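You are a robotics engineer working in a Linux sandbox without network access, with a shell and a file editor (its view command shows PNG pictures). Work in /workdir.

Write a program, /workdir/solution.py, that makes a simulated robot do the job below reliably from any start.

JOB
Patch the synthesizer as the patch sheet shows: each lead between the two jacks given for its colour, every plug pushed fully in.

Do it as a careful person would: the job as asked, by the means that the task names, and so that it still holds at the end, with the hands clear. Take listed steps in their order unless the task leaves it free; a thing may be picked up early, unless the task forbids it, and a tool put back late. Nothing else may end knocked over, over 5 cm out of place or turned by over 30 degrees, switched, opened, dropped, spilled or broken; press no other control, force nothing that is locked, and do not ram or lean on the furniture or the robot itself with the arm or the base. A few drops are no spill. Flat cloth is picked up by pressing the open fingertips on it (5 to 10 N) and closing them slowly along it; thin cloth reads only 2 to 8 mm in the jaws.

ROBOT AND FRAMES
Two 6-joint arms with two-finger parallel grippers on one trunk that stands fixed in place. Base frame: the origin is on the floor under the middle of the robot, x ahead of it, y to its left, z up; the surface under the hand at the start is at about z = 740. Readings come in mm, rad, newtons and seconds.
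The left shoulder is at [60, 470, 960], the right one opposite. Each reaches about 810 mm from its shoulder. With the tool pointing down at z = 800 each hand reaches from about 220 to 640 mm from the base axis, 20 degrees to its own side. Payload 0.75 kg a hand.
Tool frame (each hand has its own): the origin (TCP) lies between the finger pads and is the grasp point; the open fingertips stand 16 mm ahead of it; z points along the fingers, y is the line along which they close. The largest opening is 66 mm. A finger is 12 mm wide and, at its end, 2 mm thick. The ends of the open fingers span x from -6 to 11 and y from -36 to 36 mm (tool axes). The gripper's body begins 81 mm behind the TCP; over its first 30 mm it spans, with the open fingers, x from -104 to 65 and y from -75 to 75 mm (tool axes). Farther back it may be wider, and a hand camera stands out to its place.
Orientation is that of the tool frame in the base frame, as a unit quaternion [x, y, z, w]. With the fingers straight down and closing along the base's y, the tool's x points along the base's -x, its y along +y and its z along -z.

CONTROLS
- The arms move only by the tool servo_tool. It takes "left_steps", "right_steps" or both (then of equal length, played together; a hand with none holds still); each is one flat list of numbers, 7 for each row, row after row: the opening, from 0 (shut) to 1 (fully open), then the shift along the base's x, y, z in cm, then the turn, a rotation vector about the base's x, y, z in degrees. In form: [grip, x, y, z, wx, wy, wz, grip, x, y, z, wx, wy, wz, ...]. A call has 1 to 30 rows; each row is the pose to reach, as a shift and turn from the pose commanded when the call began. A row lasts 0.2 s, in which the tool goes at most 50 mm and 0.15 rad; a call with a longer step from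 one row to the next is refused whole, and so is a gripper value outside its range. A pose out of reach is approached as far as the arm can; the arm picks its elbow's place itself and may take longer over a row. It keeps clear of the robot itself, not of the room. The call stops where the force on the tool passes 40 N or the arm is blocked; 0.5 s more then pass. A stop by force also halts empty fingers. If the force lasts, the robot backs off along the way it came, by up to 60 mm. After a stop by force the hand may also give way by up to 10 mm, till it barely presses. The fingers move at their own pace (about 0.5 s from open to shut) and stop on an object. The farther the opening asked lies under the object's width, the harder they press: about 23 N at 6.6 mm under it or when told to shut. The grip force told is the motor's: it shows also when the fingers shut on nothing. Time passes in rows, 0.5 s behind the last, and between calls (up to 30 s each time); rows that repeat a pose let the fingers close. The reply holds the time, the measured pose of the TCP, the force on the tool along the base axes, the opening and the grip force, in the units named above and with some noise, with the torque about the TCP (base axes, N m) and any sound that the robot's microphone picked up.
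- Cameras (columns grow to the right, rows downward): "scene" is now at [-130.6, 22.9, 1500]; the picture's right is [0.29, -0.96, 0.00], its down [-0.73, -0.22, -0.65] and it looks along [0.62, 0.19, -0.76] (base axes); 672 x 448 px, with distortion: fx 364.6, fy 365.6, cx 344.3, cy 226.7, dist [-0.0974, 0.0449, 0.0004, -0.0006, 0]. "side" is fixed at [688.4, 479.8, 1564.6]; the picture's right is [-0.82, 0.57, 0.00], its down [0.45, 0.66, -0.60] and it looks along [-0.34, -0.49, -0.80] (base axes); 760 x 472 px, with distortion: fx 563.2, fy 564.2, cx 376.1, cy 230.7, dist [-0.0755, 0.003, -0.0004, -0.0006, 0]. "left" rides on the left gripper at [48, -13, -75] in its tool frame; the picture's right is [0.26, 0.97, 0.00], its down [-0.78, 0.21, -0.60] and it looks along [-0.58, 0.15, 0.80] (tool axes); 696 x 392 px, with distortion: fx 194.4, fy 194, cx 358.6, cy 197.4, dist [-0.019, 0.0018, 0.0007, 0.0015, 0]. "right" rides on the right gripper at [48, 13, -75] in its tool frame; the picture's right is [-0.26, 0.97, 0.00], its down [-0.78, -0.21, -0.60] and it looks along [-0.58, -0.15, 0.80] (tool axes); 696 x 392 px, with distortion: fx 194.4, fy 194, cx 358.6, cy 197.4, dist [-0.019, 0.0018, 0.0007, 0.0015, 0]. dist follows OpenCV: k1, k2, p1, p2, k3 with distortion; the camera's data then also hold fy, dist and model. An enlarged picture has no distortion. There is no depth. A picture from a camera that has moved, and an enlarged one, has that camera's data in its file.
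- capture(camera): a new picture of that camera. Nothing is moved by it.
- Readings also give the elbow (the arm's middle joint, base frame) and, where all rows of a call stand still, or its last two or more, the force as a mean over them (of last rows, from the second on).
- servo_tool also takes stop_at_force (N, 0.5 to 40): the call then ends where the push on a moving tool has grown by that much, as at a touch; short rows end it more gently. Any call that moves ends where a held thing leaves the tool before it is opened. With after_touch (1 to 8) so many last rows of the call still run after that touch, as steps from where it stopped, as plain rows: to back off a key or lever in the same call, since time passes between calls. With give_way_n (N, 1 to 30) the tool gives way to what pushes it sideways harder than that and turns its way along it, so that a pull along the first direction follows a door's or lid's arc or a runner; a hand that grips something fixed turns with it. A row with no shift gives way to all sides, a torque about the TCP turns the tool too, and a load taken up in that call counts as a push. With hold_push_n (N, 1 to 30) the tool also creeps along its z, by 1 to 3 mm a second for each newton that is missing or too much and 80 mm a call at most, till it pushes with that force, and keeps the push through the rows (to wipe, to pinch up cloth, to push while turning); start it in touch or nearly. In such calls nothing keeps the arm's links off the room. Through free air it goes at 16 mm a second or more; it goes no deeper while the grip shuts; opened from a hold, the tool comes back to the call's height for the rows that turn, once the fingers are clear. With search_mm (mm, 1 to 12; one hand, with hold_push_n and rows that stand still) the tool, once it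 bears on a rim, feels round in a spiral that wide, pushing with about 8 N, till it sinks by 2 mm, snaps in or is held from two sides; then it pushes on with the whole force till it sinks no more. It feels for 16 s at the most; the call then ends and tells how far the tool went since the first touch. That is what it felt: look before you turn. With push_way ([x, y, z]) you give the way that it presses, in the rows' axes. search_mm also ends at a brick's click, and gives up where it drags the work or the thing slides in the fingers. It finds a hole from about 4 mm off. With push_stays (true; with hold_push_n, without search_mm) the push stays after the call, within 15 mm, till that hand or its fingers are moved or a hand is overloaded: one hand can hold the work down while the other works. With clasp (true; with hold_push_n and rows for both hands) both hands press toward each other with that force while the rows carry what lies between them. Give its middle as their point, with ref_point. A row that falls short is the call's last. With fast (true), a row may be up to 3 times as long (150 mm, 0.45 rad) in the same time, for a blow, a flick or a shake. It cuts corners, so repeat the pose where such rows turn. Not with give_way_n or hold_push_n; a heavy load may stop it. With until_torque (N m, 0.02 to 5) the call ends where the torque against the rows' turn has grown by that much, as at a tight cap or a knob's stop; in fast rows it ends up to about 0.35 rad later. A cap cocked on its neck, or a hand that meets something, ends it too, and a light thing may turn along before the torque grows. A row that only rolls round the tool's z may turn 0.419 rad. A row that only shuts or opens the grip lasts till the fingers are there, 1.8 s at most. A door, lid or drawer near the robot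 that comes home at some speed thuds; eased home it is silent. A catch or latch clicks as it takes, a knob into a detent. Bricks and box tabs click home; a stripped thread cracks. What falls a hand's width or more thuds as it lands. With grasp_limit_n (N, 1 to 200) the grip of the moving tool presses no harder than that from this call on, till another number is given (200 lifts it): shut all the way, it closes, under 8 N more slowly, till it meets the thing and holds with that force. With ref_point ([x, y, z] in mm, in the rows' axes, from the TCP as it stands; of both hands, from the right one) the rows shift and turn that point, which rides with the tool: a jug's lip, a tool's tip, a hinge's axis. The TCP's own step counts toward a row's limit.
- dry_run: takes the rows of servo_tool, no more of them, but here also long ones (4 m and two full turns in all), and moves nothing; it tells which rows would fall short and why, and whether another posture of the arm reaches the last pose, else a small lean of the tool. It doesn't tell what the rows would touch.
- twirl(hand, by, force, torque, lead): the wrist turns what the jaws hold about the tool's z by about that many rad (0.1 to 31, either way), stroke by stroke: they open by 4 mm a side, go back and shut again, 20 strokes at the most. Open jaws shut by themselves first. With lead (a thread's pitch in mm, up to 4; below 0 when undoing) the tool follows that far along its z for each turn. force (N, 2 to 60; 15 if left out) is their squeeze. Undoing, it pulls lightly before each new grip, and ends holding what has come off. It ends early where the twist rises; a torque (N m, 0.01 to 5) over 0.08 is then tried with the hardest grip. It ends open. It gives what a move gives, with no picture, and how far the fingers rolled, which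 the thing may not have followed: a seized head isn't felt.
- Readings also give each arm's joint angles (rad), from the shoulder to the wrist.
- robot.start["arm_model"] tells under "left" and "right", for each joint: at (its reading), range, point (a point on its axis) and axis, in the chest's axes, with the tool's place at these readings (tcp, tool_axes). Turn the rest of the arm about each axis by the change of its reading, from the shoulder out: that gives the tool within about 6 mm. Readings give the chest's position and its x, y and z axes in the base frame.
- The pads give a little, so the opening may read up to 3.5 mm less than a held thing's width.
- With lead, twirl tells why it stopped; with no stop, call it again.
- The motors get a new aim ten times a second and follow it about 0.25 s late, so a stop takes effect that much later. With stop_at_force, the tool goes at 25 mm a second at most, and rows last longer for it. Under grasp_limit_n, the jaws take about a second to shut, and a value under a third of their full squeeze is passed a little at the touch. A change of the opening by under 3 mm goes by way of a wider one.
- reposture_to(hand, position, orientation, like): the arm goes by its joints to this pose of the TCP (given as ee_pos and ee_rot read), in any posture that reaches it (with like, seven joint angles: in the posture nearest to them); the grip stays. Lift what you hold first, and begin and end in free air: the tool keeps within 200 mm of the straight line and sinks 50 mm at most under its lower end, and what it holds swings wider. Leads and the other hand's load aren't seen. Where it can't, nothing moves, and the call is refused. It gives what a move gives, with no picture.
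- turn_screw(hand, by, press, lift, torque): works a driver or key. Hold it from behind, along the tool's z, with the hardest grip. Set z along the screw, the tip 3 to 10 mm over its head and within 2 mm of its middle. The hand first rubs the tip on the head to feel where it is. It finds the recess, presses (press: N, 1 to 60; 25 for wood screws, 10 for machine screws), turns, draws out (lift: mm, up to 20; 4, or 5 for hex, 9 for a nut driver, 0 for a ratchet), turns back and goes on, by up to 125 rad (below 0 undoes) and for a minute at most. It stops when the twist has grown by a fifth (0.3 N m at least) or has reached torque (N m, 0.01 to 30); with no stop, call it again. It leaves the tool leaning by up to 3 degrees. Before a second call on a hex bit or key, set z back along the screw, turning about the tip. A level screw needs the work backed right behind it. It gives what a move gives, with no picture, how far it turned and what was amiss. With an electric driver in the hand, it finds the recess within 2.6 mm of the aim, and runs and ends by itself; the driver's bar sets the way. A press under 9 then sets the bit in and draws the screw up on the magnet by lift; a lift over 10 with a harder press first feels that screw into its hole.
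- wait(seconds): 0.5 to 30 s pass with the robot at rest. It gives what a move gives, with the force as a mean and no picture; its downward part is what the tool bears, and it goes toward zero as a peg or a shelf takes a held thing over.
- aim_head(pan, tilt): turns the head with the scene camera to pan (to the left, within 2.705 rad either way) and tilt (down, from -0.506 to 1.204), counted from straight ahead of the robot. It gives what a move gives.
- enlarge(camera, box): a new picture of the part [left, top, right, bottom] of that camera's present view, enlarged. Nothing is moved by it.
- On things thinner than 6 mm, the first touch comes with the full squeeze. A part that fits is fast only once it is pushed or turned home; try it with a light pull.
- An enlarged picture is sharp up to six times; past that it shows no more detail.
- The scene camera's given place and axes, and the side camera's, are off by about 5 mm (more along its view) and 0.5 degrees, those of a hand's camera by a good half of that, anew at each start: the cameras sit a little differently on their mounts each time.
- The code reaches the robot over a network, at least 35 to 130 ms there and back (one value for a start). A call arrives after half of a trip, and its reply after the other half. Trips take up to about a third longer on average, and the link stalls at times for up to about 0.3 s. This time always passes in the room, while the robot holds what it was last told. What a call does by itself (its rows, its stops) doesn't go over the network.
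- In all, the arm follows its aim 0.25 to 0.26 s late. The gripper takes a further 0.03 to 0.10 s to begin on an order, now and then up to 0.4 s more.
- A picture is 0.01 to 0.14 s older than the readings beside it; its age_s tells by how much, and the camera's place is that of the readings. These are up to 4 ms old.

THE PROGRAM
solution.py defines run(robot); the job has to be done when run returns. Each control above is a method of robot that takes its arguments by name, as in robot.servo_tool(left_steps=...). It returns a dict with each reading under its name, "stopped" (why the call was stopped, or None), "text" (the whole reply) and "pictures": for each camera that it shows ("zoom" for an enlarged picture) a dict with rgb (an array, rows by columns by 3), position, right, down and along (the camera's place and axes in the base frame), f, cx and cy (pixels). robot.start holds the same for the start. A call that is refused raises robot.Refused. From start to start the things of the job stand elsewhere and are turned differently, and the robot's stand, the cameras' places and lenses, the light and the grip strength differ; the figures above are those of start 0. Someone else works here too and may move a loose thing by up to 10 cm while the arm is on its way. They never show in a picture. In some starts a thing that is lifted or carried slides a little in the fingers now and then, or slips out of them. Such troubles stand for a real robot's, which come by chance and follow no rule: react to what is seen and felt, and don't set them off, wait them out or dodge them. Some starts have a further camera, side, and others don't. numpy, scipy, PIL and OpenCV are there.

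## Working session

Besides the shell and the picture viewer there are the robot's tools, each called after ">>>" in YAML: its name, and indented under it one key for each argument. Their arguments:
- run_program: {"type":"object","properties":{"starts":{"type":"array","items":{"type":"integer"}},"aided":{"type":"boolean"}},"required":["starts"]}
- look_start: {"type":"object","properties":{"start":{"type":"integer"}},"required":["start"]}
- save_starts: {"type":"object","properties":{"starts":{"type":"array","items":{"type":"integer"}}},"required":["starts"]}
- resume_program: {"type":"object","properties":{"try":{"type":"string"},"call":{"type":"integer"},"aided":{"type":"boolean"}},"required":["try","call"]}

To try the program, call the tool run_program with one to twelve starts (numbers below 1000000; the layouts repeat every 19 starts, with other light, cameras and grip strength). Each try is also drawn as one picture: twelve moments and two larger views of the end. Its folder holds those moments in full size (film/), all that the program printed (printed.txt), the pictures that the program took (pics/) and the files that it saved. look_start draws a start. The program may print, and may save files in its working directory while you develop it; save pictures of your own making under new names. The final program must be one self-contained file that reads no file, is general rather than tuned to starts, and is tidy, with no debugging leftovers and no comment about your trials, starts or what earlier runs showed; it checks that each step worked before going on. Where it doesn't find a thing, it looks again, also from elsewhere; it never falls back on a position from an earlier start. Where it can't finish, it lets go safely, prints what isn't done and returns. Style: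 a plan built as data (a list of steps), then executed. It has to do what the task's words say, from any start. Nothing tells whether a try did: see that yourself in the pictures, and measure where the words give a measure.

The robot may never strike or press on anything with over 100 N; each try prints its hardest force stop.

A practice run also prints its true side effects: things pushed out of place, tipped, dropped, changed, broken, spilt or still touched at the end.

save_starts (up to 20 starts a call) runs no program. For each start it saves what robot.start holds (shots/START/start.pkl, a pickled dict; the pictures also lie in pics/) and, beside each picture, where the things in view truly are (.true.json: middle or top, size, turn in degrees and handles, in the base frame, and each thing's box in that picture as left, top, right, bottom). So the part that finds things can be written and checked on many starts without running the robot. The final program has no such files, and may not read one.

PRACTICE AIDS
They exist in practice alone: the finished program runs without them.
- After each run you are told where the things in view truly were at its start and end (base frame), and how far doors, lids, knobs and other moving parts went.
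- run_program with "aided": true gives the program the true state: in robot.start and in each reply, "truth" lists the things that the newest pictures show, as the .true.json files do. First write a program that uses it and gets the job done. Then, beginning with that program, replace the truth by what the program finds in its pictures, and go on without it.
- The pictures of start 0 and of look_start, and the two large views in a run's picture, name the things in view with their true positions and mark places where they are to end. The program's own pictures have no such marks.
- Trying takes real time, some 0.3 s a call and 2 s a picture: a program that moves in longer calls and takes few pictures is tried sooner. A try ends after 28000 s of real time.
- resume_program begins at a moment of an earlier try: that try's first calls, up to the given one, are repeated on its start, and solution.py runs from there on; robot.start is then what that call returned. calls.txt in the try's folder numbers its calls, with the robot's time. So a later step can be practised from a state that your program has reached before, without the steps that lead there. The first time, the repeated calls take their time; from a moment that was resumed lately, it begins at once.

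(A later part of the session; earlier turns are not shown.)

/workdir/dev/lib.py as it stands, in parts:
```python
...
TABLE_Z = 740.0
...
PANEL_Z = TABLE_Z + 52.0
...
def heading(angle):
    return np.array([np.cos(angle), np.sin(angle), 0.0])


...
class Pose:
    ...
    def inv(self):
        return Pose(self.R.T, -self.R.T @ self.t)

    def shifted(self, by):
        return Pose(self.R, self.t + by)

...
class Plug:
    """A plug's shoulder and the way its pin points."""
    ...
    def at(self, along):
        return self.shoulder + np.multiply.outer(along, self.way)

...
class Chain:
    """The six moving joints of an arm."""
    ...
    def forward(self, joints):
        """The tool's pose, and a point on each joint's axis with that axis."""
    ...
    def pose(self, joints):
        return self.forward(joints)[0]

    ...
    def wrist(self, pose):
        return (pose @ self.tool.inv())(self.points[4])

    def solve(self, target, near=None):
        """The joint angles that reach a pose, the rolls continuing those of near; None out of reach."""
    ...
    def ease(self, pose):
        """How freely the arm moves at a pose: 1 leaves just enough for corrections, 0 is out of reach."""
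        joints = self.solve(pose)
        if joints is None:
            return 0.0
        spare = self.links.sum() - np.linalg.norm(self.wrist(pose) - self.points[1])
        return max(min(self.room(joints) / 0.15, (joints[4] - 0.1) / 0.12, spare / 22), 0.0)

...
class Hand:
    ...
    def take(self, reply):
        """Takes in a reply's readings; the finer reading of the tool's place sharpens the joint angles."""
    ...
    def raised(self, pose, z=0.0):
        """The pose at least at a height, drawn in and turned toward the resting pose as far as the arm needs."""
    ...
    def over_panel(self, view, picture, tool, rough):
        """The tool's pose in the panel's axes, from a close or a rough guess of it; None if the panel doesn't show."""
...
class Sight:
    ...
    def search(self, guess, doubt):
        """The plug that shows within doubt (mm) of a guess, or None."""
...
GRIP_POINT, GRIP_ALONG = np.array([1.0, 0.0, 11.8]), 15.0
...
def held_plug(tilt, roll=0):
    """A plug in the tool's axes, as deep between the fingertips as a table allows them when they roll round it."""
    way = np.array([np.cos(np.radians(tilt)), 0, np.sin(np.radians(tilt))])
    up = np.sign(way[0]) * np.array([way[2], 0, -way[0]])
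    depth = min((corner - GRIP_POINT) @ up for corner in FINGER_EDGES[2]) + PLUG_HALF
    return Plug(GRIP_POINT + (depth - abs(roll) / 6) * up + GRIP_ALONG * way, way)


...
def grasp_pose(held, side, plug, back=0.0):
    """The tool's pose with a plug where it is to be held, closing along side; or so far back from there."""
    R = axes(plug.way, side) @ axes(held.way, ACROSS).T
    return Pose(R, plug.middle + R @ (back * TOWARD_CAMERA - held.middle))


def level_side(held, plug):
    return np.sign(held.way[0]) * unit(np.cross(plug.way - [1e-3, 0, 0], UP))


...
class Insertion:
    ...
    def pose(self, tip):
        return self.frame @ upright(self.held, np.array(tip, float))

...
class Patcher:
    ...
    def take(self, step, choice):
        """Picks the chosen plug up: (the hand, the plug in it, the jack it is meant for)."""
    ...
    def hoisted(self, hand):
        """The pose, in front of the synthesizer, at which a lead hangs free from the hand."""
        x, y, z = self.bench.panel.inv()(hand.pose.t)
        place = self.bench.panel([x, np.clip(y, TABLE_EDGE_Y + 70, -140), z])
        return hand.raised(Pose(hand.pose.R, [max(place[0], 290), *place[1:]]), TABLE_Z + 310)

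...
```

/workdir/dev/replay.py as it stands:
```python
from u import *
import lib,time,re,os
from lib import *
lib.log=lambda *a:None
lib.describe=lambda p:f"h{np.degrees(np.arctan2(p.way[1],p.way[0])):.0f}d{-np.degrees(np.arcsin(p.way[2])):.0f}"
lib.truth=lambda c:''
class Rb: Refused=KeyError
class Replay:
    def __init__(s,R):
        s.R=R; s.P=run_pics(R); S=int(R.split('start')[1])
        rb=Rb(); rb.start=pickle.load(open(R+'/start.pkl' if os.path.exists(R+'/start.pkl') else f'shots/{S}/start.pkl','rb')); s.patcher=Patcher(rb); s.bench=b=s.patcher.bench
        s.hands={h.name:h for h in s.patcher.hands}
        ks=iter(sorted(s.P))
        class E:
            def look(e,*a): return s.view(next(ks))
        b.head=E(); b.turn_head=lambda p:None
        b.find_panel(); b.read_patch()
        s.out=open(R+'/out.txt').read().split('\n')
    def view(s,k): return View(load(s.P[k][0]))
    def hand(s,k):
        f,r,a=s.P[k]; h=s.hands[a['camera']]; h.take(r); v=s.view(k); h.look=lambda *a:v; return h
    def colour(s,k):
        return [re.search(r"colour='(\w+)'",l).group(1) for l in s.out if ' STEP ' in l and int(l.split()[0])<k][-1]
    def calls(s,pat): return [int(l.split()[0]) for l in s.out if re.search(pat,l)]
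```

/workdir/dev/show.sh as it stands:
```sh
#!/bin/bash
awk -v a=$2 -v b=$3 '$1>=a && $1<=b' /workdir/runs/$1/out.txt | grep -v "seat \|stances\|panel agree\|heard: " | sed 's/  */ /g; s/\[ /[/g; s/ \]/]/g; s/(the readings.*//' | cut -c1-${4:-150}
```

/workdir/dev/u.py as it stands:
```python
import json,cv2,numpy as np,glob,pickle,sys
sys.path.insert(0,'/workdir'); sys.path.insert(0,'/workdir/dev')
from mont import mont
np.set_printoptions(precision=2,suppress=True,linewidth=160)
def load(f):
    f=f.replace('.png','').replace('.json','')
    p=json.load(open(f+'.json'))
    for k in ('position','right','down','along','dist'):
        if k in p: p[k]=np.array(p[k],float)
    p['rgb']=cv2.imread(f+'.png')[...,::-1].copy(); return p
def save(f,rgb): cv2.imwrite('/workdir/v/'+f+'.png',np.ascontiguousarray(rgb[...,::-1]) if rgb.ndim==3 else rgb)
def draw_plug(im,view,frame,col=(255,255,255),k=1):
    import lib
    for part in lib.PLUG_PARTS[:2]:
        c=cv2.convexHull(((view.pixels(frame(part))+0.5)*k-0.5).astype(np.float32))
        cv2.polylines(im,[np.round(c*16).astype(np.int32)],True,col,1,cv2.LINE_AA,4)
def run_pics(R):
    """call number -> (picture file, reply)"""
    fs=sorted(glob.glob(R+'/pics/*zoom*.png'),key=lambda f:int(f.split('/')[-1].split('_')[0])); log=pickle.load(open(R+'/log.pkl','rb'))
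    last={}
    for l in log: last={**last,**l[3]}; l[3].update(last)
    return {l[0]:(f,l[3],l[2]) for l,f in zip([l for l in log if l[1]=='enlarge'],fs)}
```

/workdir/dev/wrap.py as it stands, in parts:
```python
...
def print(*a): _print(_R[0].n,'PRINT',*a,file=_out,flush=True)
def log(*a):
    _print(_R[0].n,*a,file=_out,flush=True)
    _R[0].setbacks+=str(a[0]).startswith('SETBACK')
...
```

```bash
cd /workdir && cat dev/fits.py; python3 dev/fits.py runs/020_start10 191 199 202 219
```

```text
# python3 dev/fits.py RUN call... : brightened crop with fit | cover
from replay import *
def crops(r,ks):
    ims=[]
    for k in ks:
        l=[l for l in r.out if re.match(rf'{k}  (back|held) ',l)][0]
        m=re.match(r'(\d+)  (back (\d+)|held) .*tilt (\S+) \S+ fit (\S+)',l)
        c=r.colour(k); h=r.hand(k); s=Sight(h,c,0,0)
        g=held_plug(33 if m.group(2)=='held' else float(m.group(4))); g=Plug(g.shoulder-float(m.group(3) or 0)*TOWARD_CAMERA,g.way).moved(s.mount.inv())
        p=fit_plug(s.view,s.cover,g,g.middle,[4,4,4,6,6],s.hidden); q=p.moved(s.mount)
        print(k,c,'tilt',round(tilt_of(q),1),p.x,round(p.misfit,2),q.at(-15)-GRIP_POINT)
        im=(255*(s.view.rgb/255.)**0.55).astype(np.uint8); draw_plug(im,s.view,p.frame)
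        cv=cv2.cvtColor((s.cover*255).astype(np.uint8),cv2.COLOR_GRAY2RGB); cv[s.hidden,2]=140; draw_plug(cv,s.view,p.frame,(255,0,0))
        c0=s.view.pixels(g.at(-11)); w=int(s.view.focal[0]*0.36)
        ims.append(np.vstack([cv2.resize(cv2.getRectSubPix(x,(int(w*1.1),2*w),tuple(map(float,c0))),(198,360),interpolation=cv2.INTER_CUBIC) for x in (im,cv)]))
    return ims
if __name__=='__main__':
    ims=[]
    for a in sys.argv[1:]:
        if 'start' in a: r=Replay('runs/'+a)
        else: ims+=crops(r,[int(a)])
    save('fits',np.hstack(ims))Traceback (most recent call last):
  File "/workdir/dev/fits.py", line 20, in <module>
    if 'start' in a: r=Replay('runs/'+a)
                       ~~~~~~^^^^^^^^^^^
  File "/workdir/dev/replay.py", line 10, in __init__
    s.R=R; s.P=run_pics(R); S=int(R.split('start')[1])
               ~~~~~~~~^^^
  File "/workdir/dev/u.py", line 19, in run_pics
    fs=sorted(glob.glob(R+'/pics/*zoom*.png'),key=lambda f:int(f.split('/')[-1].split('_')[0])); log=pickle.load(open(R+'/log.pkl','rb'))
                                                                                                                 ~~~~^^^^^^^^^^^^^^^^^^^
FileNotFoundError: [Errno 2] No such file or directory: 'runs/runs/020_start10/log.pkl'
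```

View /workdir/v/fits.png

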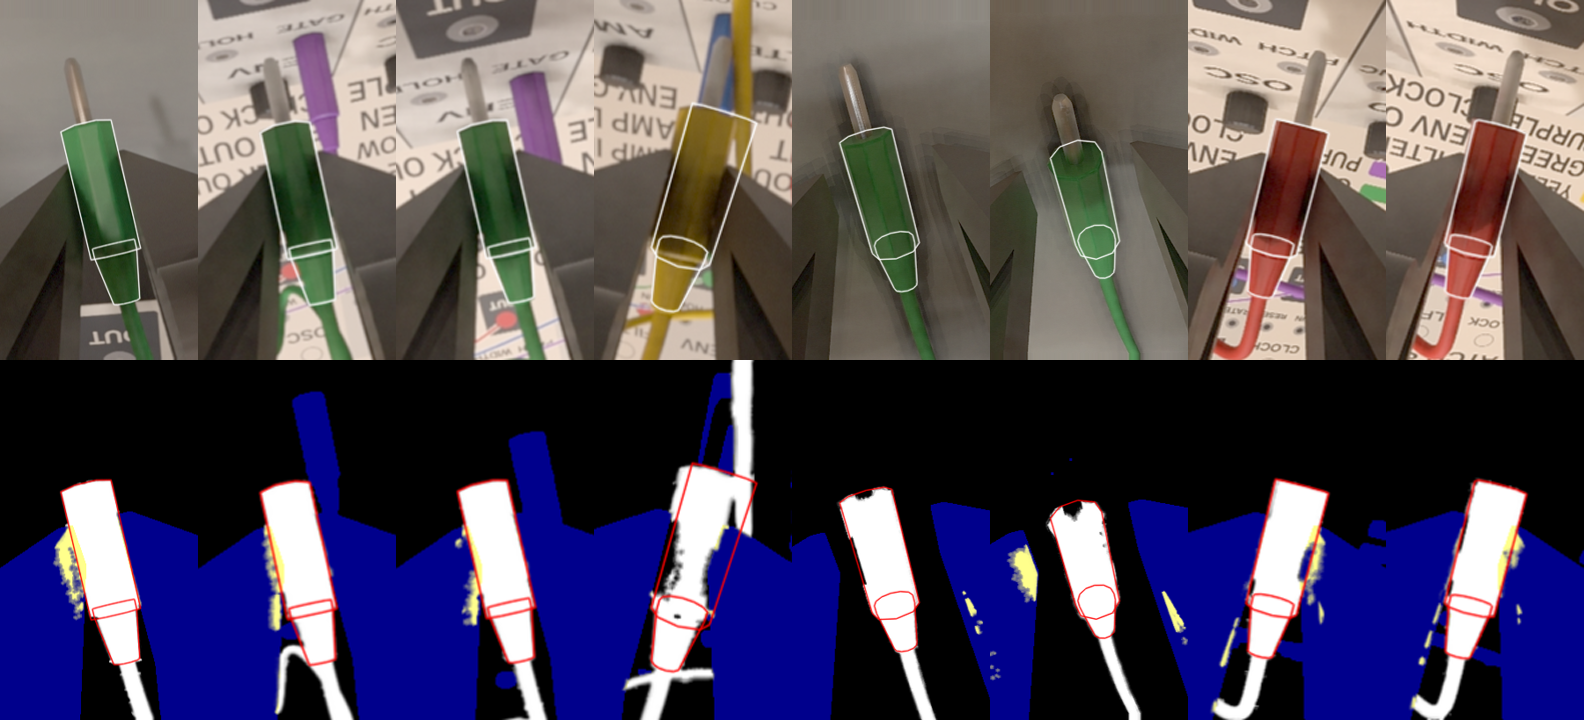

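```bash
cd /workdir && for s in 9 11; do dev/show.sh 020_start$s $([ $s = 9 ] && echo 204 218 || echo 236 248) 110 | grep "back\|choice"; done; dev/show.sh 020_start2 52 66 110 | grep "back\|choice\|found\|regr";  dev/show.sh 020_start8 420 437 110 | grep "back\|choice\|found\|regr"; python3 dev/fits.py 020_start10 191 199 202 219 020_start9 218 020_start11 248 020_start2 66 020_start8 437
```

```text
206 choice right [511.2 -151. 745.1] h164d1 tilt -15 [0.3 1. 0.] 5.6 None
210 back 20 miss [0.4 0.4 -3.2] tilt -9.8 -0.4 fit 0.22 F [-3.7 -2.2 2.2] z 740.8
212 back 0 miss [-6.1 5.1 -3.2] tilt -16.2 0.3 fit 0.26 F [-11.4 -4.9 11.] z 742.0
214 back 0 miss [-5.8 5.6 -3.4] tilt -13.9 0.3 fit 0.27 F [-6.8 0.7 6.7] z 741.5
216 back 0 miss [4.9 4.9 5.9] tilt -15.9 -0.0 fit 0.28 F [3.2 1.9 -1.5] z 741.7
218 back 0 miss [4.6 4.6 5.3] tilt -15.2 -0.2 fit 0.29 F [-2.6 -5.6 4.7] z 741.9
218 PRINT Setback: the fingers do not come to rest round the green plug
238 back 20 miss [-0.9 5.6 -6.4] tilt -7.5 -0.3 fit 0.2 F [-4.2 -1.5 0.7] z 737.7
240 back 20 miss [2.5 -5.2 -2.4] tilt -14.0 -0.6 fit 0.3 F [4. 2. -3.5] z 738.1
242 back 0 miss [-4.6 5.8 1.8] tilt -18.8 0.5 fit 0.29 F [-10.6 -4.2 9.9] z 738.6
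244 back 0 miss [-4.2 5.5 2.5] tilt -17.2 0.6 fit 0.29 F [-5.7 -0.4 4.5] z 738.6
246 back 0 miss [-0.3 6.1 1.6] tilt -13.1 -0.1 fit 0.3 F [-3.8 -0.1 3.3] z 738.0
248 back 0 miss [1.9 6.3 0.4] tilt -14.4 0.3 fit 0.32 F [4.2 5. 1.4] z 738.0
248 PRINT Setback: the fingers do not come to rest round the green plug
52 found [8.3 7. -4.6] h-134d58 0.26 T[437 171 803]h-167d90 T[367 141 756]h-149d38
54 back 20 miss [3.6 12.3 5.5] tilt 20.7 0.2 fit 0.09 F [0.2 0.2 0.5] z 755.0
56 back 20 miss [3.6 1.2 2.1] tilt 31.0 -0.0 fit 0.1 F [2.8 -2.7 -2.4] z 751.1
58 back 20 miss [0.8 1.3 0.8] tilt 34.3 0.4 fit 0.09 F [2.3 -3.5 -0.4] z 750.2
60 back 0 miss [-1.9 3.5 4.7] tilt 35.7 0.2 fit 0.1 F [-0.4 0.4 1.2] z 749.5
62 back 0 miss [-1. 4. 3.8] tilt 35.3 -0.2 fit 0.1 F [-1.5 3.3 -0.2] z 749.8
64 back 0 miss [-0.4 4.6 3.3] tilt 34.9 -0.2 fit 0.1 F [-2.6 2.2 1.2] z 749.8
66 back 0 miss [1.3 5.2 4.5] tilt 33.9 -0.1 fit 0.08 F [0.9 0.1 -0.8] z 749.9
66 PRINT Setback: the fingers do not come to rest round the purple plug
422 choice left [391.4 14.1 755.3] h-155d14 tilt 15 [-0.4 0.9 0.] 4.2 None
424 found [1.2 20.7 -3.9] h-156d18 0.13 T[516 50 803]h178d89 T[396 13 748]h-161d17
424 regrasp 25 [-0.4 0.9 0.] 2.5
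427 back 20 miss [0.8 12.3 2.9] tilt 28.2 1.1 fit 0.08 F [-0.4 1.3 1.5] z 736.4
429 back 20 miss [-1.2 -0.9 -0.5] tilt 27.1 0.3 fit 0.09 F [1. -1.4 0.8] z 734.8
431 back 0 miss [-0.1 7.8 5.4] tilt 23.7 -0.2 fit 0.09 F [-0.8 0.4 0.9] z 734.8
433 back 0 miss [-0.3 8.5 3.3] tilt 24.8 -0.1 fit 0.08 F [-4.3 4.6 0.6] z 735.1
435 back 0 miss [-0.3 7.2 3.] tilt 24.6 -0.1 fit 0.08 F [-4.6 5.6 0.4] z 734.9
437 back 0 miss [-0. 7.9 2.9] tilt 25.2 -0.0 fit 0.09 F [1.9 -2.9 -1.1] z 734.4
437 PRINT Setback: the fingers do not come to rest round the yellow plug
191 green tilt -10.6 [ 1.67 -1.3  -2.95  0.09  0.72 10.85  0.19] 0.22 [-11.51   1.08  20.46]
199 green tilt -15.8 [ 2.99 -2.64  3.01  0.02 -0.63 14.84  0.69] 0.28 [3.96 2.13 3.1 ]
202 green tilt -7.4 [ -0.12   0.45   4.06  -1.14 -40.74 -20.46   0.1 ] 0.16 [ 3.18 -0.31  3.43]
219 green tilt -13.9 [  9.51  -2.16   3.52   0.1   -0.52 -13.79   0.2 ] 0.25 [5.8  0.66 9.12]
218 green tilt -17.8 [ 1.68 -5.32  6.53 -0.74 -2.47  9.28  0.47] 0.29 [7.23 4.82 1.68]
248 green tilt -14.7 [ 5.66 -2.9   0.64  0.17 -0.3   9.2   0.09] 0.31 [2.28 1.85 6.28]
66 purple tilt 33.8 [ 5.33 -0.66  4.42 -0.06 -0.09  1.64 -0.29] 0.08 [0.74 1.28 6.83]
437 yellow tilt 25.2 [ 7.84  0.8   2.88 -0.   -0.03 -3.46 -0.32] 0.08 [-0.73 -0.    8.32]
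```

View /workdir/v/fits.png

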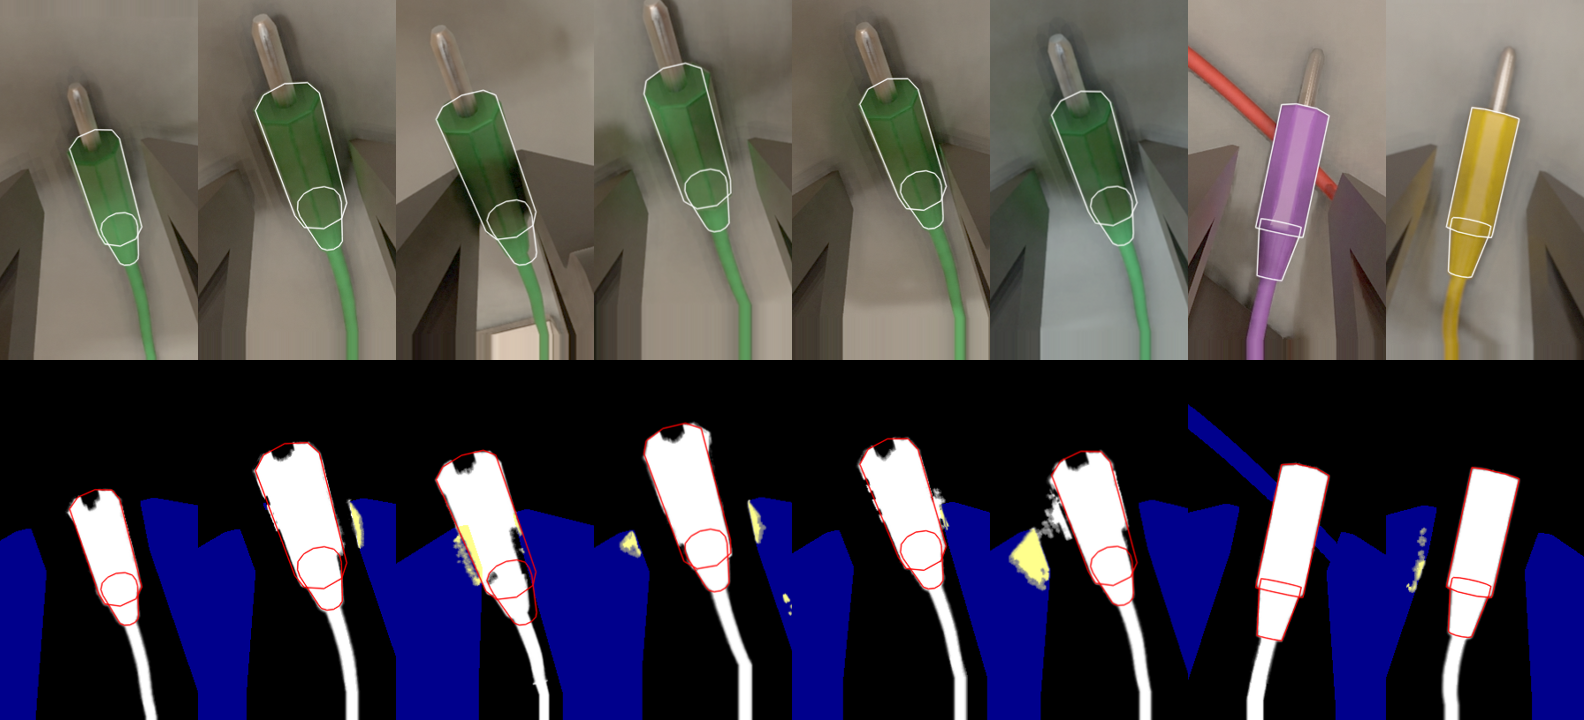

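```bash
cd /workdir && dev/show.sh 020_start8 355 590 135 | grep -v "search\|PRINT\|eye\|back \|cand.* 0\.[7-9]" | sed 's/T\[516 50 803\]h[-0-9]*d[0-9]*//; s/Step(colour=//; s/jacks=.*ends/ends/; s/real.*//'; cat > dev/t28.py <<'Q'
from replay import *
np.set_printoptions(precision=2,suppress=True)
for R,ks in (('020_start10',[202]),('020_start3',[150]),('020_start1',[166,178]),('020_start8',[367,378,416,448])):
    r=Replay('runs/'+R)
    for k in ks:
        h=r.hand(k); c=h.chain
        print(R,k,h.joints,'spare',round(c.links.sum()-np.linalg.norm(c.wrist(h.pose)-c.points[1])),round(c.ease(h.pose),2))
        if k==202:
            held=held_plug(-13); p=Plug([299,70,748],heading(np.radians(-95))); pose=grasp_pose(held,level_side(held,p),p)
            for q in (h.raised(h.pose,PANEL_Z+70),r.patcher.hoisted(h),h.raised(pose.shifted(-150*p.way),TABLE_Z+300),h.raised(pose,TABLE_Z+90),pose): print('  ',q.t,c.solve(q),round(c.ease(q),2))
Q
python3 dev/t28.py
```

```text
360 STEP 'yellow', ends=2) 
362 cand [411.1 32.1 767.] h-116d66 0.26
362 choice right [411.1 32.1 767.] h-116d66 tilt 35 [-1. 0.2 0.1] 0.6 AMP IN
364 found [13.4 1.9 -11.5] h-165d30 0.2  T[424 31 748]h-156d17
364 regrasp 30 [-0.5 0.8 0.4] 4.3
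367 SETBACK the right hand can't reach  T[424 31 748]h-156d17
371 STEP 'yellow', ends=2) 
373 cand [411.1 32.2 767.2] h-116d67 0.27
373 choice right [411.1 32.2 767.2] h-116d67 tilt 35 [-1. 0.2 0.1] 0.6 AMP IN
375 found [13.6 1.9 -11.9] h-164d29 0.19  T[424 31 748]h-156d17
375 regrasp 30 [-0.5 0.8 0.4] 4.7
378 SETBACK the right hand can't reach  T[424 31 748]h-156d17
382 STEP 'yellow', ends=2) 
389 cand [421.4 39. 752.6] h-137d21 0.22
389 choice left [421.4 39. 752.6] h-137d21 tilt 25 [-0.6 0.8 -0.2] 2.1 None
391 found [-2.4 14.8 -12.9] h-153d20 0.13  T[424 31 748]h-156d17
391 regrasp 25 [-0.5 0.9 0.] 3.2
401 closed 10.0 [-3.7 5.2 3.]
403 held [1.3 0.3 -0.4] tip [28.4 -0.2 23.9] tilt 25.5 -1.0 fit 0.11 0.11 w 10.0
403 lay down [382.3 21.3 762.2] h-174d39
409 STEP 'yellow', ends=2) 
411 cand [382.9 14. 767.7] h-130d64 0.23
411 choice right [382.9 14. 767.7] h-130d64 tilt 35 [-0.6 0.8 -0.1] 0.4 AMP IN
413 found [7.7 1. -17.1] h-159d38 0.15  T[396 13 748]h-161d17
413 regrasp 35 [-0.5 0.8 0.2] 1.1
416 SETBACK the right hand can't reach  T[396 13 748]h-161d17
420 STEP 'yellow', ends=2) 
422 cand [391.4 14.1 755.3] h-155d14 0.24
422 choice left [391.4 14.1 755.3] h-155d14 tilt 15 [-0.4 0.9 0.] 4.2 None
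424 found [1.2 20.7 -3.9] h-156d18 0.13  T[396 13 748]h-161d17
424 regrasp 25 [-0.4 0.9 0.] 2.5
437 SETBACK the fingers do not come to rest round the yellow plug  T[396 13 748]h-161d17
441 STEP 'yellow', ends=2) 
443 cand [382.9 14. 767.7] h-130d64 0.23
443 choice right [382.9 14. 767.7] h-130d64 tilt 35 [-0.6 0.8 -0.1] 0.4 AMP IN
445 found [6.3 0.5 -15.8] h-158d40 0.18  T[396 13 748]h-161d17
445 regrasp 35 [-0.5 0.8 0.2] 0.9
448 SETBACK the right hand can't reach  T[396 13 748]h-161d17
452 STEP 'yellow', ends=2) 
459 cand [394.5 17.9 751.3] h-140d21 0.22
459 choice left [394.5 17.9 751.3] h-140d21 tilt 25 [-0.5 0.8 -0.2] 2.1 None
461 found [-2.7 17.8 -11.5] h-158d20 0.12  T[396 13 748]h-161d17
461 regrasp 25 [-0.3 0.9 -0.2] 2.6
467 closed 10.1 [-3.5 4.2 1.5]
469 held [-0.7 0.5 1.1] tip [27.1 0.4 23.9] tilt 22.3 -0.2 fit 0.25 0.25 w 10.1
469 lay down [404.5 66.9 762.2] h141d39
475 STEP 'yellow', ends=2) 
479 cand [416.9 58.3 745.] h-161d1 0.31
479 choice left [416.9 58.3 745.] h-161d1 tilt -5 [-0.3 0.9 0.] 5.6 None
481 found [-1.1 21. -0.6] h-163d2 0.17  T[418 57 746]h-162d0
481 regrasp -5 [-0.3 1. 0.] 5.4
491 closed 9.9 [-4.2 4.3 5.7]
493 held [0.2 0.6 4.8] tip [30.2 0.6 15.2] tilt -2.7 0.1 fit 0.17 0.18 w 9.9
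493 lay down [382.4 21.3 762.2] h-174d39
499 STEP 'yellow', ends=2) 
515 cand [465.8 24.5 745.] h-161d9 0.26
516 choice left [465.8 24.5 745.] h-161d9 tilt -15 [-0.3 0.9 -0.1] 7.6 None
518 SETBACK the yellow plug is not where it was  T[421 28 747]h-158d9
522 STEP 'yellow', ends=2) 
538 cand [466.1 23.7 745.1] h-161d9 0.25
539 choice left [466.1 23.7 745.1] h-161d9 tilt -15 [-0.3 0.9 -0.1] 7.5 None
541 SETBACK the yellow plug is not where it was  T[421 28 747]h-158d9
545 STEP 'yellow', ends=2) 
571 cand [415. 28.2 744.6] h-158d6 0.25
572 choice left [415. 28.2 744.6] h-158d6 tilt 5 [-0.4 0.9 0.] 6.1 None
574 found [2.8 22.2 2.] h-158d9 0.19  T[421 28 747]h-158d9
574 regrasp -5 [-0.4 0.9 0.] 5.9
582 closed 9.5 [-2.9 1. 6.6]
584 held [1.3 0.5 2.1] tip [31.3 0.6 11.8] tilt -4.1 0.2 fit 0.18 0.2 w 9.5
584 lay down [382.4 21.4 762.2] h-174d39
590 END 
020_start10 202 [ 0.68  0.68  1.44 -0.28  0.87  1.07] spare 113 3.59
   [ 492.72 -171.92  862.  ] [ 0.68  0.59  1.4  -0.25  1.    1.02] 4.2
   [ 321.21 -158.3  1050.  ] [ 1.    0.09  1.52 -0.25  1.44  1.24] 5.04
   [ 263.63  101.78 1040.  ] None 0.0
   [300.16  83.27 830.  ] [ 1.14  0.89  0.94  0.09  1.1  -0.38] 1.89
   [300.16  83.27 760.15] [ 1.14  1.    0.97  0.09  0.96 -0.39] 1.48
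020_start3 150 [0.98 0.63 1.57 0.35 0.43 2.78] spare 137 1.8
020_start1 166 [0.9  1.07 0.8  0.3  0.89 0.19] spare 27 0.99
020_start1 178 [0.93 0.96 1.01 0.19 0.73 0.4 ] spare 50 1.75
020_start8 367 [0.78 1.02 0.9  0.47 1.1  0.06] spare 37 1.34
020_start8 378 [0.78 1.03 0.87 0.48 1.12 0.06] spare 34 1.25
020_start8 416 [0.9  0.9  1.1  0.2  1.02 0.28] spare 60 2.15
020_start8 448 [0.91 0.86 1.17 0.18 0.95 0.28] spare 70 2.41
```

```bash
cd /workdir && cat > dev/t29.py <<'Q'
from replay import *
np.set_printoptions(precision=0,suppress=True,linewidth=200)
rows=[]
for S in (1,2,3,4,5,7,8,9,10,11,12,13):
    r=Replay(f'runs/020_start{S}'); L={n:(name,k,x) for n,name,k,x in pickle.load(open(r.R+'/log.pkl','rb'))}
    cal={}
    for k in r.calls(r'^\d+ drift'):
        h=r.hand(k); tool=h.over_panel(r.view(k),r.bench.picture,r.bench.panel.inv()@h.pose,True)
        true=r.bench.panel@tool
        miss,J=h.chain.miss(h.joints,true)
        d=np.zeros(6); d[3:]=np.linalg.solve(J[3:,3:].T@J[3:,3:]+30**2*np.eye(3),J[3:,3:].T@miss[3:])
        cal[h.name]=(h.pose(GRIP_POINT)-true(GRIP_POINT),d,h.chain.pose(h.joints+d)(GRIP_POINT)-true(GRIP_POINT),h.joints,miss[3:]/200)
    for l in r.out:
        m=re.match(r'\d+  choice (\w+) \[(.*?)\] h(\S+)d(\S+)',l)
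        if m: name=m.group(1); head=np.array(m.group(2).split(),float); hd=float(m.group(4))
        if re.match(r'\d+  eye',l): eye=l.split()[2]
        if re.match(r'\d+  found',l):
            Ts=[(np.array(a.split(),float),float(b),float(c)) for a,b,c in re.findall(r'T\[(.*?)\]h(\S+?)d(-?\d+)',l)]
            fo=np.array(re.search(r'found \[(.*?)\]',l).group(1).split(),float)
        if re.match(r'\d+  closed',l) and eye=='scene':
            h=r.hands[name]; h.take(L[int(l.split()[0])][2])
            P=held_plug(33).at(-11); T=min(Ts,key=lambda t:np.linalg.norm(t[0]-h.pose(P)))
            c=cal[name]
            rows.append((S,name,abs(hd)<8,head-T[0],h.pose(P)-T[0],h.pose(P)-head-c[0],h.chain.pose(h.joints+c[1])(P)-head-c[2],fo,h.joints,c,h.pose(P)-head))
pickle.dump(rows,open('v/rows.pkl','wb'))
for i,n in ((3,'head-truth'),(4,'read-truth'),(10,'no drift'),(5,'const drift'),(6,'wrist model'),(7,'hover found')):
    E=np.array([r[i] for r in rows if r[2]]); print(n,'rms',np.sqrt((E**2).mean(0)),'max',np.abs(E).max(0),len(E))
for S in (8,9,7):
  for name in ('left','right'):
    rs=[r for r in rows if r[0]==S and r[1]==name]
    print(S,name,np.degrees(rs[0][9][4]),'head',*[r[3] for r in rs if r[2]][:3],'read',*[r[4] for r in rs][:7])
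Q
python3 dev/t29.py
```

```text
head-truth rms [11.  7.  1.] max [48. 24.  7.] 82
read-truth rms [6. 6. 4.] max [24. 19. 10.] 82
no drift rms [12. 10.  4.] max [47. 23.  9.] 82
const drift rms [10. 11.  6.] max [26. 28. 17.] 82
wrist model rms [9. 4. 3.] max [45. 21.  8.] 82
hover found rms [10. 11.  3.] max [25. 29. 14.] 82
8 left [-2.  3.  3.] head [1. 1. 0.] [-2.  2.  0.] [-1.  2. -1.] read [-6. -1. -8.] [ 3. -1. -3.] [13. -1.  7.] [11.  1.  2.] [11.  3.  5.] [ 1. -1. -5.] [ 5. -1. -6.]
8 right [-1. -1.  1.] head [0. 2. 0.] [ 1.  1. -1.] read [ 6. -6. -1.] [ 3. -1.  2.]
9 left [-1. -0. -3.] head [ 1. -6. -0.] [-2. -7. -1.] [-48. -10.  -1.] read [12. 11.  2.] [ 1. 12. -1.] [-4. 12.  1.] [ 2.  8. -0.] [-6. 11.  0.] [5. 8. 2.] [3. 5. 3.]
9 right [1. 0. 1.] head [-2. -6.  0.] [ 2. -6. -1.] read [ 6. -7. -1.] [ 0. -3.  1.]
7 left [ 0. -0.  6.] head [44.  2. -0.] [25.  9. -1.] [39.  6.  0.] read [-3. -3. -4.] [-10. -19.   1.] [ -2.  -6. -10.] [ 4. -8. -2.] [ -1. -11.  -5.] [ -2. -13.  -4.] [ -6. -16.   2.]
7 right [-2.  2.  3.] head [ 4. -6.  0.] [ 2. -5.  0.] read [ 3. -5. -3.] [ 6. -4. -2.] [ 4. -3. -1.] [ 7. -5.  5.] [ 3. -6. -3.]
```

```bash
cd /workdir && cat > dev/t30.py <<'Q'
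from replay import *
np.set_printoptions(precision=1,suppress=True,linewidth=200)
rows=pickle.load(open('v/rows.pkl','rb'))
ch={}
for r in rows:
    if (r[0],r[1]) not in ch: ch[r[0],r[1]]=Chain(pickle.load(open(f'runs/020_start{r[0]}/start.pkl','rb')),r[1])
good=[r for r in rows if r[2] and np.linalg.norm(r[3])<24]
print(len(good),[ (r[0],r[1],r[3]) for r in rows if r[2] and np.linalg.norm(r[3])>=24])
P=held_plug(33).at(-11)
for n,i in (('none',10),('const',5)):
    E=np.array([r[i] for r in good]); print(n,np.sqrt((E**2).mean(0)),np.abs(E).max(0))
for sig in ([0,0,0,3,3,3],[.3,.3,.3,3,3,3],[.6,.6,.6,3,3,3],[1,1,1,3,3,3],[.5,.5,.5,2,2,2],[.5,.5,.5,3,2,3],[.5,.5,.5,2,3,2],[.5,.5,.5,2,2,4],[.5,1,1,3,3,3],[1,.5,.5,3,3,3]):
    S=np.diag(np.radians(sig)**2); E=[]
    for r in good:
        c=ch[r[0],r[1]]; const,_,_,q,rot=r[9]
        J=c.forward(q)[2].T
        d=S@J.T@np.linalg.solve(J@S@J.T+np.radians(.4)**2*np.eye(3),rot)
        true=c.pose(q)(GRIP_POINT)-const
        drift=c.pose(q+d)(GRIP_POINT)-true
        head=c.pose(r[8])(P)-r[10]
        E.append(c.pose(r[8]+d)(P)-head-drift)
    E=np.array(E); print(sig,E.mean(0),np.sqrt((E**2).mean(0)),np.abs(E).max(0))
print(np.array([r[9][3] for r in rows[::12]]))
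Q
python3 dev/t30.py
```

```text
77 [(7, 'left', array([44.1,  2. , -0.1])), (7, 'left', array([24.7,  9. , -1. ])), (7, 'left', array([38.8,  5.7,  0. ])), (8, 'left', array([-24.6,  24.3,  -1.2])), (9, 'left', array([-47.7,  -9.9,  -1. ]))]
none [9.3 9.3 3.6] [23.9 23.2  9.3]
const [ 8.9 10.9  5.5] [22.9 28.5 16.7]
[0, 0, 0, 3, 3, 3] [0.7 0.8 1.2] [4.6 2.9 2.6] [12.  12.2  8.3]
[0.3, 0.3, 0.3, 3, 3, 3] [0.7 0.9 1.2] [4.5 3.  2.6] [11.6 12.6  8.3]
[0.6, 0.6, 0.6, 3, 3, 3] [0.8 0.9 1.2] [4.4 3.4 2.8] [10.6 13.6  8.2]
[1, 1, 1, 3, 3, 3] [1.  1.  1.3] [4.4 4.3 3.2] [ 9.2 15.2  8.1]
[0.5, 0.5, 0.5, 2, 2, 2] [0.9 1.  1.2] [4.4 4.  2.9] [10.2 14.7  8.1]
[0.5, 0.5, 0.5, 3, 2, 3] [0.8 0.9 1.2] [4.5 3.2 2.7] [11.1 13.2  8.2]
[0.5, 0.5, 0.5, 2, 3, 2] [0.9 1.  1.2] [4.4 4.  2.9] [10.2 14.7  8.1]
[0.5, 0.5, 0.5, 2, 2, 4] [0.9 1.1 1.1] [4.4 3.8 2.8] [10.2 14.4  8.1]
[0.5, 1, 1, 3, 3, 3] [0.9 1.  1.3] [4.5 4.4 3.3] [10.8 15.3  8.3]
[1, 0.5, 0.5, 3, 3, 3] [0.9 0.9 1.2] [4.3 3.2 2.7] [ 9.  13.1  8.2]
[[ 0.9  0.6  1.7 -1.6  0.6  2. ]
 [ 1.   0.6  1.8 -1.4  0.8  2.1]
 [ 1.   0.7  1.6 -1.4  0.7  1.9]
 [ 1.   0.5  1.8 -1.4  0.9  2.1]
 [ 1.   0.6  1.7 -1.5  0.7  2.1]
 [ 1.   0.5  1.9 -1.5  0.8  2.2]
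 [ 0.8  0.5  2.  -1.6  0.7  2.2]
 [ 0.7  0.5  2.  -1.8  0.5  2.3]
 [ 0.9  0.4  2.  -1.6  0.7  2.3]
 [ 0.9  0.5  2.  -1.5  0.8  2.3]
 [ 0.9  0.6  1.6 -1.5  0.5  1.9]
 [ 0.9  0.6  1.7 -1.4  0.7  2. ]]
```

```bash
cd /workdir && ls runs | tail -3 && cat src/80_job.py && sed -n 1,125p src/50_hand.py | grep -n "chain" 
```

```text
020_start7
020_start8
020_start9
# ---------------------------------------------------------------- the job

Choice = namedtuple("Choice", "cost hand plug grasp jack")
Step = namedtuple("Step", "colour jacks ends")
TRIES = 12


class Patcher:
    def __init__(self, robot):
        self.robot = robot
        self.troubles = (Setback, robot.Refused)
        self.hands = [Hand(robot, name) for name in ("left", "right")]
        self.bench = Bench(robot)
        self.tried = []

    def let_go(self, hand):
        """Opens the fingers a little, draws them off whatever they are at and parks the hand."""
        for rise in (20, -5, 60):
            try:
                if hand.grip < RELEASE_OPENING:
                    hand.set_grip(RELEASE_OPENING)
                if hand.pose.t[2] < PANEL_Z + ARCH_HEIGHT:
                    back = -hand.pose.R[:, 2]
                    path = [hand.pose.shifted(by * back) for by in (6, 14, 24)] if hand.aim_known else [hand.pose]
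                    path.append(path[-1].shifted(90 * back * [1, 1, 0] + rise * UP))
                    hand.travel(*map(hand.raised, path), pace=20)
                hand.park()
                return
            except self.troubles as trouble:
                print(f"Drawing back: {trouble}")
                log('SETBACK let_go', trouble) #DEV
                snapshot(self) #DEV

    def attempt(self, action, subject):
        """Does one thing; whatever comes of it, the hands are clear afterwards."""
        try:
            action(subject)
        except self.troubles as trouble:
            print(f"Setback: {trouble}")
            log('SETBACK', trouble, truth(getattr(subject, 'colour', ''))) #DEV
            snapshot(self) #DEV
        for hand in self.hands:
            self.let_go(hand)

    def learn_drift(self, hand):
        """Shows the panel to the hand's camera, to tie the hand's readings to the scene camera's."""
        bench, held = self.bench, held_plug(35)
        for module in ("LFO", "OSC", "CLOCK") if hand.name == "left" else ("FILTER", "ENV", "AMP"):
            jack = f"{module} OUT"
            stance = best_stance(hand, bench, held, None, jack)
            if stance:
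                pose = bench.panel @ jack_axes(jack, stance.facing) @ upright(held, HOVER + [20, 0, 5])
                hand.travel(hand.raised(pose, PANEL_Z + 130), hand.raised(pose))
                tool = hand.over_panel(hand.look(held.at(0), 2), bench.picture, bench.panel.inv() @ hand.pose, True)
                if tool:
                    hand.drift = hand.pose(GRIP_POINT) - bench.panel(tool(GRIP_POINT))
                    log('drift', hand.name, hand.drift) #DEV
                    return

    def review(self):
        """Looks at the panel, forgets the plugs that have left their jacks and notes those that are not home."""
        bench = self.bench
        view = bench.view_panel() or bench.find_panel()
        colours = Colours(view.rgb)
        heights = {jack: bench.seat_height(view, colours, jack) for jack in bench.seated}
        bench.seated = {jack: bench.seated[jack] for jack in heights if heights[jack] is not None}
        bench.proud = {jack: heights[jack] for jack in bench.seated if heights[jack] > 3}
        log('GONE', heights) if bench.proud or len(heights) > len(bench.seated) else None #DEV

    def viewpoints(self):
        """The cameras to look for a plug with, one after the other."""
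        yield self.bench.head
        if "side" in self.robot.start["pictures"]:
            yield Eye(self.robot, "side")
        for hand, x in product(self.hands, (self.bench.panel.t[0], 260)):
            lookout = Pose(rotation([0, -0.5, 0]) @ hand.rest.R, [x, 0.35 * hand.rest.t[1], hand.rest.t[2]])
            hand.travel(hand.raised(lookout))
            yield Eye(self.robot, hand.name)
            hand.park()

    def stances(self, hand, step):
        """How the hand would face each open jack of a step, if it can."""
        stances = {jack: best_stance(hand, self.bench, held_plug(35), step.colour, jack)
                   for jack in step.jacks if jack not in self.bench.seated}
        log(' stances', hand.name, {j: (round(s.cost, 1), round(np.degrees(s.facing) - 90)) for j, s in stances.items() if s}) #DEV
        return {jack: stance for jack, stance in stances.items() if stance}

    def best_choice(self, step, plugs):
        """The best way to go on with these plugs, or None; without a jack if the plug must first be laid elsewhere."""
        stances = {hand: self.stances(hand, step) for hand in self.hands}
        if not any(stances.values()):
            raise Setback(f"no hand can get at the jacks of the {step.colour} lead")
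        choices = []
        for hand, (plug, crowding) in product(self.hands, plugs):
            doubt = 30 * crowding + 20 * max(plug.misfit - 0.45, 0) + 4 * self.tries_at(plug)
            grasp = best_grasp(hand, self.bench, plug, PLUGGING_TILTS)
            for jack, stance in stances[hand].items() if grasp else ():
                choices.append(Choice(doubt + grasp.cost + stance.cost, hand, plug, grasp, jack))
            grasp = best_grasp(hand, self.bench, plug, MOVING_TILTS)
            if grasp:
                choices.append(Choice(doubt + grasp.cost + 15, hand, plug, grasp, None))
        return min(choices, key=lambda choice: choice.cost, default=None)

    def tries_at(self, plug):
        return sum(np.linalg.norm(plug.middle - tried.middle) < 15 for tried in self.tried)

    def choose_loose(self, step, count):
        """Looks for so many loose plugs, from one place after the other. Returns the best choice, or None."""
        shunned = [plug for plug in self.tried if self.tries_at(plug) > 1]
        for worst in (0.62, 0.8)[:count]:
            for eye in self.viewpoints():
                plugs = self.bench.loose_plugs(eye, step.colour, worst, shunned)
                log(' eye', eye.camera, [round(float(p.crowding), 2) for p in plugs], 'truth', truth(step.colour)) #DEV
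                choice = self.best_choice(step, plugs) if plugs else None
                if choice or len(plugs) == count:
                    return choice
        return None

    def take(self, step, choice):
        """Picks the chosen plug up: (the hand, the plug in it, the jack it is meant for)."""
        if choice is None:
            self.tried.clear()
            raise Setback(f"no {step.colour} plug can be found and grasped")
        for hand in self.hands:
            hand.park()
        _, hand, plug, grasp, jack = choice
        log(' choice', hand.name, plug.at(-11), describe(plug), 'tilt', round(tilt_of(grasp.held)), grasp.side, round(grasp.cost, 1), jack) #DEV
        self.tried.append(plug)
        return hand, pick(hand, self.bench, step.colour, plug, grasp, PLUGGING_TILTS if jack else MOVING_TILTS), jack

    def fetch(self, step):
        """Takes a loose plug; or, to begin anew, one that stands proud or whose other end can't be got at."""
        bench = self.bench
        standing = sorted((jack for jack in step.jacks if jack in bench.seated), key=lambda jack: jack in bench.proud)
        choice = None if set(standing) & set(bench.proud) else self.choose_loose(step, 2 - len(standing))
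        if choice or not standing:
            return self.take(step, choice)
        jack = standing[-1]
        log('UNPLUG', jack) #DEV
        plug = Plug(bench.panel(JACKS[jack]) + bench.proud.get(jack, 0) * UP, -UP)
        del bench.seated[jack]
        try:
            return self.take(step, self.best_choice(step, [Loose(plug, 0)]))
        except self.troubles:
            bench.seated[jack] = step.colour
            raise

    def hoisted(self, hand):
        """The pose, in front of the synthesizer, at which a lead hangs free from the hand."""
        x, y, z = self.bench.panel.inv()(hand.pose.t)
        place = self.bench.panel([x, np.clip(y, TABLE_EDGE_Y + 70, -140), z])
        return hand.raised(Pose(hand.pose.R, [max(place[0], 290), *place[1:]]), TABLE_Z + 310)

    def lay_down(self, hand, held, step, anchor):
        takers = [taker for taker in self.hands if self.stances(taker, step)] or self.hands
        pose = best_resting_place(hand, self.bench, held, takers, anchor)
        if pose is None:
            raise Setback("there is no place to lay the plug")
        log(' lay down', pose(held.middle), describe(held.moved(pose))) #DEV
        pose, way = pose.shifted(hand.drift), pose.R @ held.way
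        path = [hand.raised(pose, TABLE_Z + 90)]
        if anchor is None:
            path = [self.hoisted(hand), hand.raised(pose.shifted(-150 * way), TABLE_Z + 300), *path]
        hand.travel(hand.raised(hand.pose, PANEL_Z + 70), *path, pace=20)
        hand.move(pose, pace=10)

    def carry(self, insertion, step, anchor):
        """Brings the plug over its jack. A lead's free end is first set down in front of the synthesizer."""
        hand, x = insertion.hand, JACKS[insertion.jack][0]
        hover, near = insertion.pose(HOVER), hand.raised(insertion.pose(HOVER + [-35, 0, 15]))
        if anchor is None:
            between = np.mean([JACKS[jack][0] for jack in step.jacks])
            landing = self.bench.panel([np.clip(between, x - 50, x + 50), -170, 0])
            over = hand.raised(Pose(hover.R, landing), TABLE_Z + 300)
            path = [self.hoisted(hand), over, over, over, hand.raised(over.shifted(-70 * UP))]
        else:
            path = [hand.raised(hand.pose.toward(near, 0.3), near.t[2])]
        hand.travel(*path, near, hover, pace=20)

    def plug_in(self, step):
        """Plugs one more end of a lead in, or lays it where that can be done."""
        bench = self.bench
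        hand, held, jack = self.fetch(step)
        anchor = next((bench.panel(JACKS[other]) for other in step.jacks if other in bench.seated), None)
        stance = jack and best_stance(hand, bench, held, step.colour, jack)
        if stance:
            insertion = Insertion(hand, bench, step.colour, jack, held, stance.facing)
            try:
                self.carry(insertion, step, anchor)
                insertion.run()
                bench.seated[jack] = step.colour
                self.tried.clear()
                return
            except self.troubles as trouble:
                print(f"At {jack}: {trouble}")
                log('SETBACK insertion', trouble, truth(step.colour)) #DEV
                snapshot(self) #DEV
                held = insertion.held
        if hand.holds_plug():
            self.lay_down(hand, held, step, anchor)

    def done(self, step):
        return len(set(step.jacks) & set(self.bench.seated) - set(self.bench.proud)) >= step.ends

    def carry_out(self, plan):
        """Works on the first step that the panel doesn't show done, till no such step has a try left."""
        tries = dict.fromkeys(plan, TRIES)
        while step := next((step for step in plan if tries[step] and not self.done(step)), None):
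            log('STEP', step, clock()) #DEV
            tries[step] -= 1
            self.attempt(self.plug_in, step)
            self.review()


def make_plan(patch):
    """The steps in order: leads by their outputs from left to right, so that no plug bars the way to a later jack."""
    order = sorted(patch, key=lambda colour: min(JACKS[jack][0] for jack in patch[colour]))
    return [Step(colour, patch[colour], ends) for colour in order for ends in (1, 2)]


def run(robot):
    patcher = Patcher(robot)
    plan = []
    try:
        for hand in patcher.hands:
            hand.park()
        patcher.bench.find_panel()
        plan = make_plan(patcher.bench.read_patch())
        for hand in patcher.hands:
            patcher.attempt(patcher.learn_drift, hand)
        patcher.carry_out(plan)
    except patcher.troubles as trouble:
        print(f"Giving up: {trouble}")
    patched = [step.colour for step in plan if step.ends == 2 and patcher.done(step)]
    missing = [colour for colour in HUES if colour not in patched]
    print("Not patched: " + ", ".join(missing) if missing else "Every lead is patched.")
34:        self.chain = Chain(robot.start, name)
49:        coarse = self.reading("joint angles")[self.chain.moving]
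51:        miss, J = self.chain.miss(coarse, read)
53:        self.pose = self.chain.pose(self.joints)
62:        command = self.chain.pose(self.aim)
63:        poses = rows_through([command, *map(self.chain.pose, aims)], 48, 0.145)
83:            sag, band = self.chain.friction(joints)
93:        joints = self.chain.solve(pose, near)
94:        if joints is None or self.chain.room(joints) < 0:
117:        self.move(target, strain=self.chain.strain(self.joints, point, force))
```

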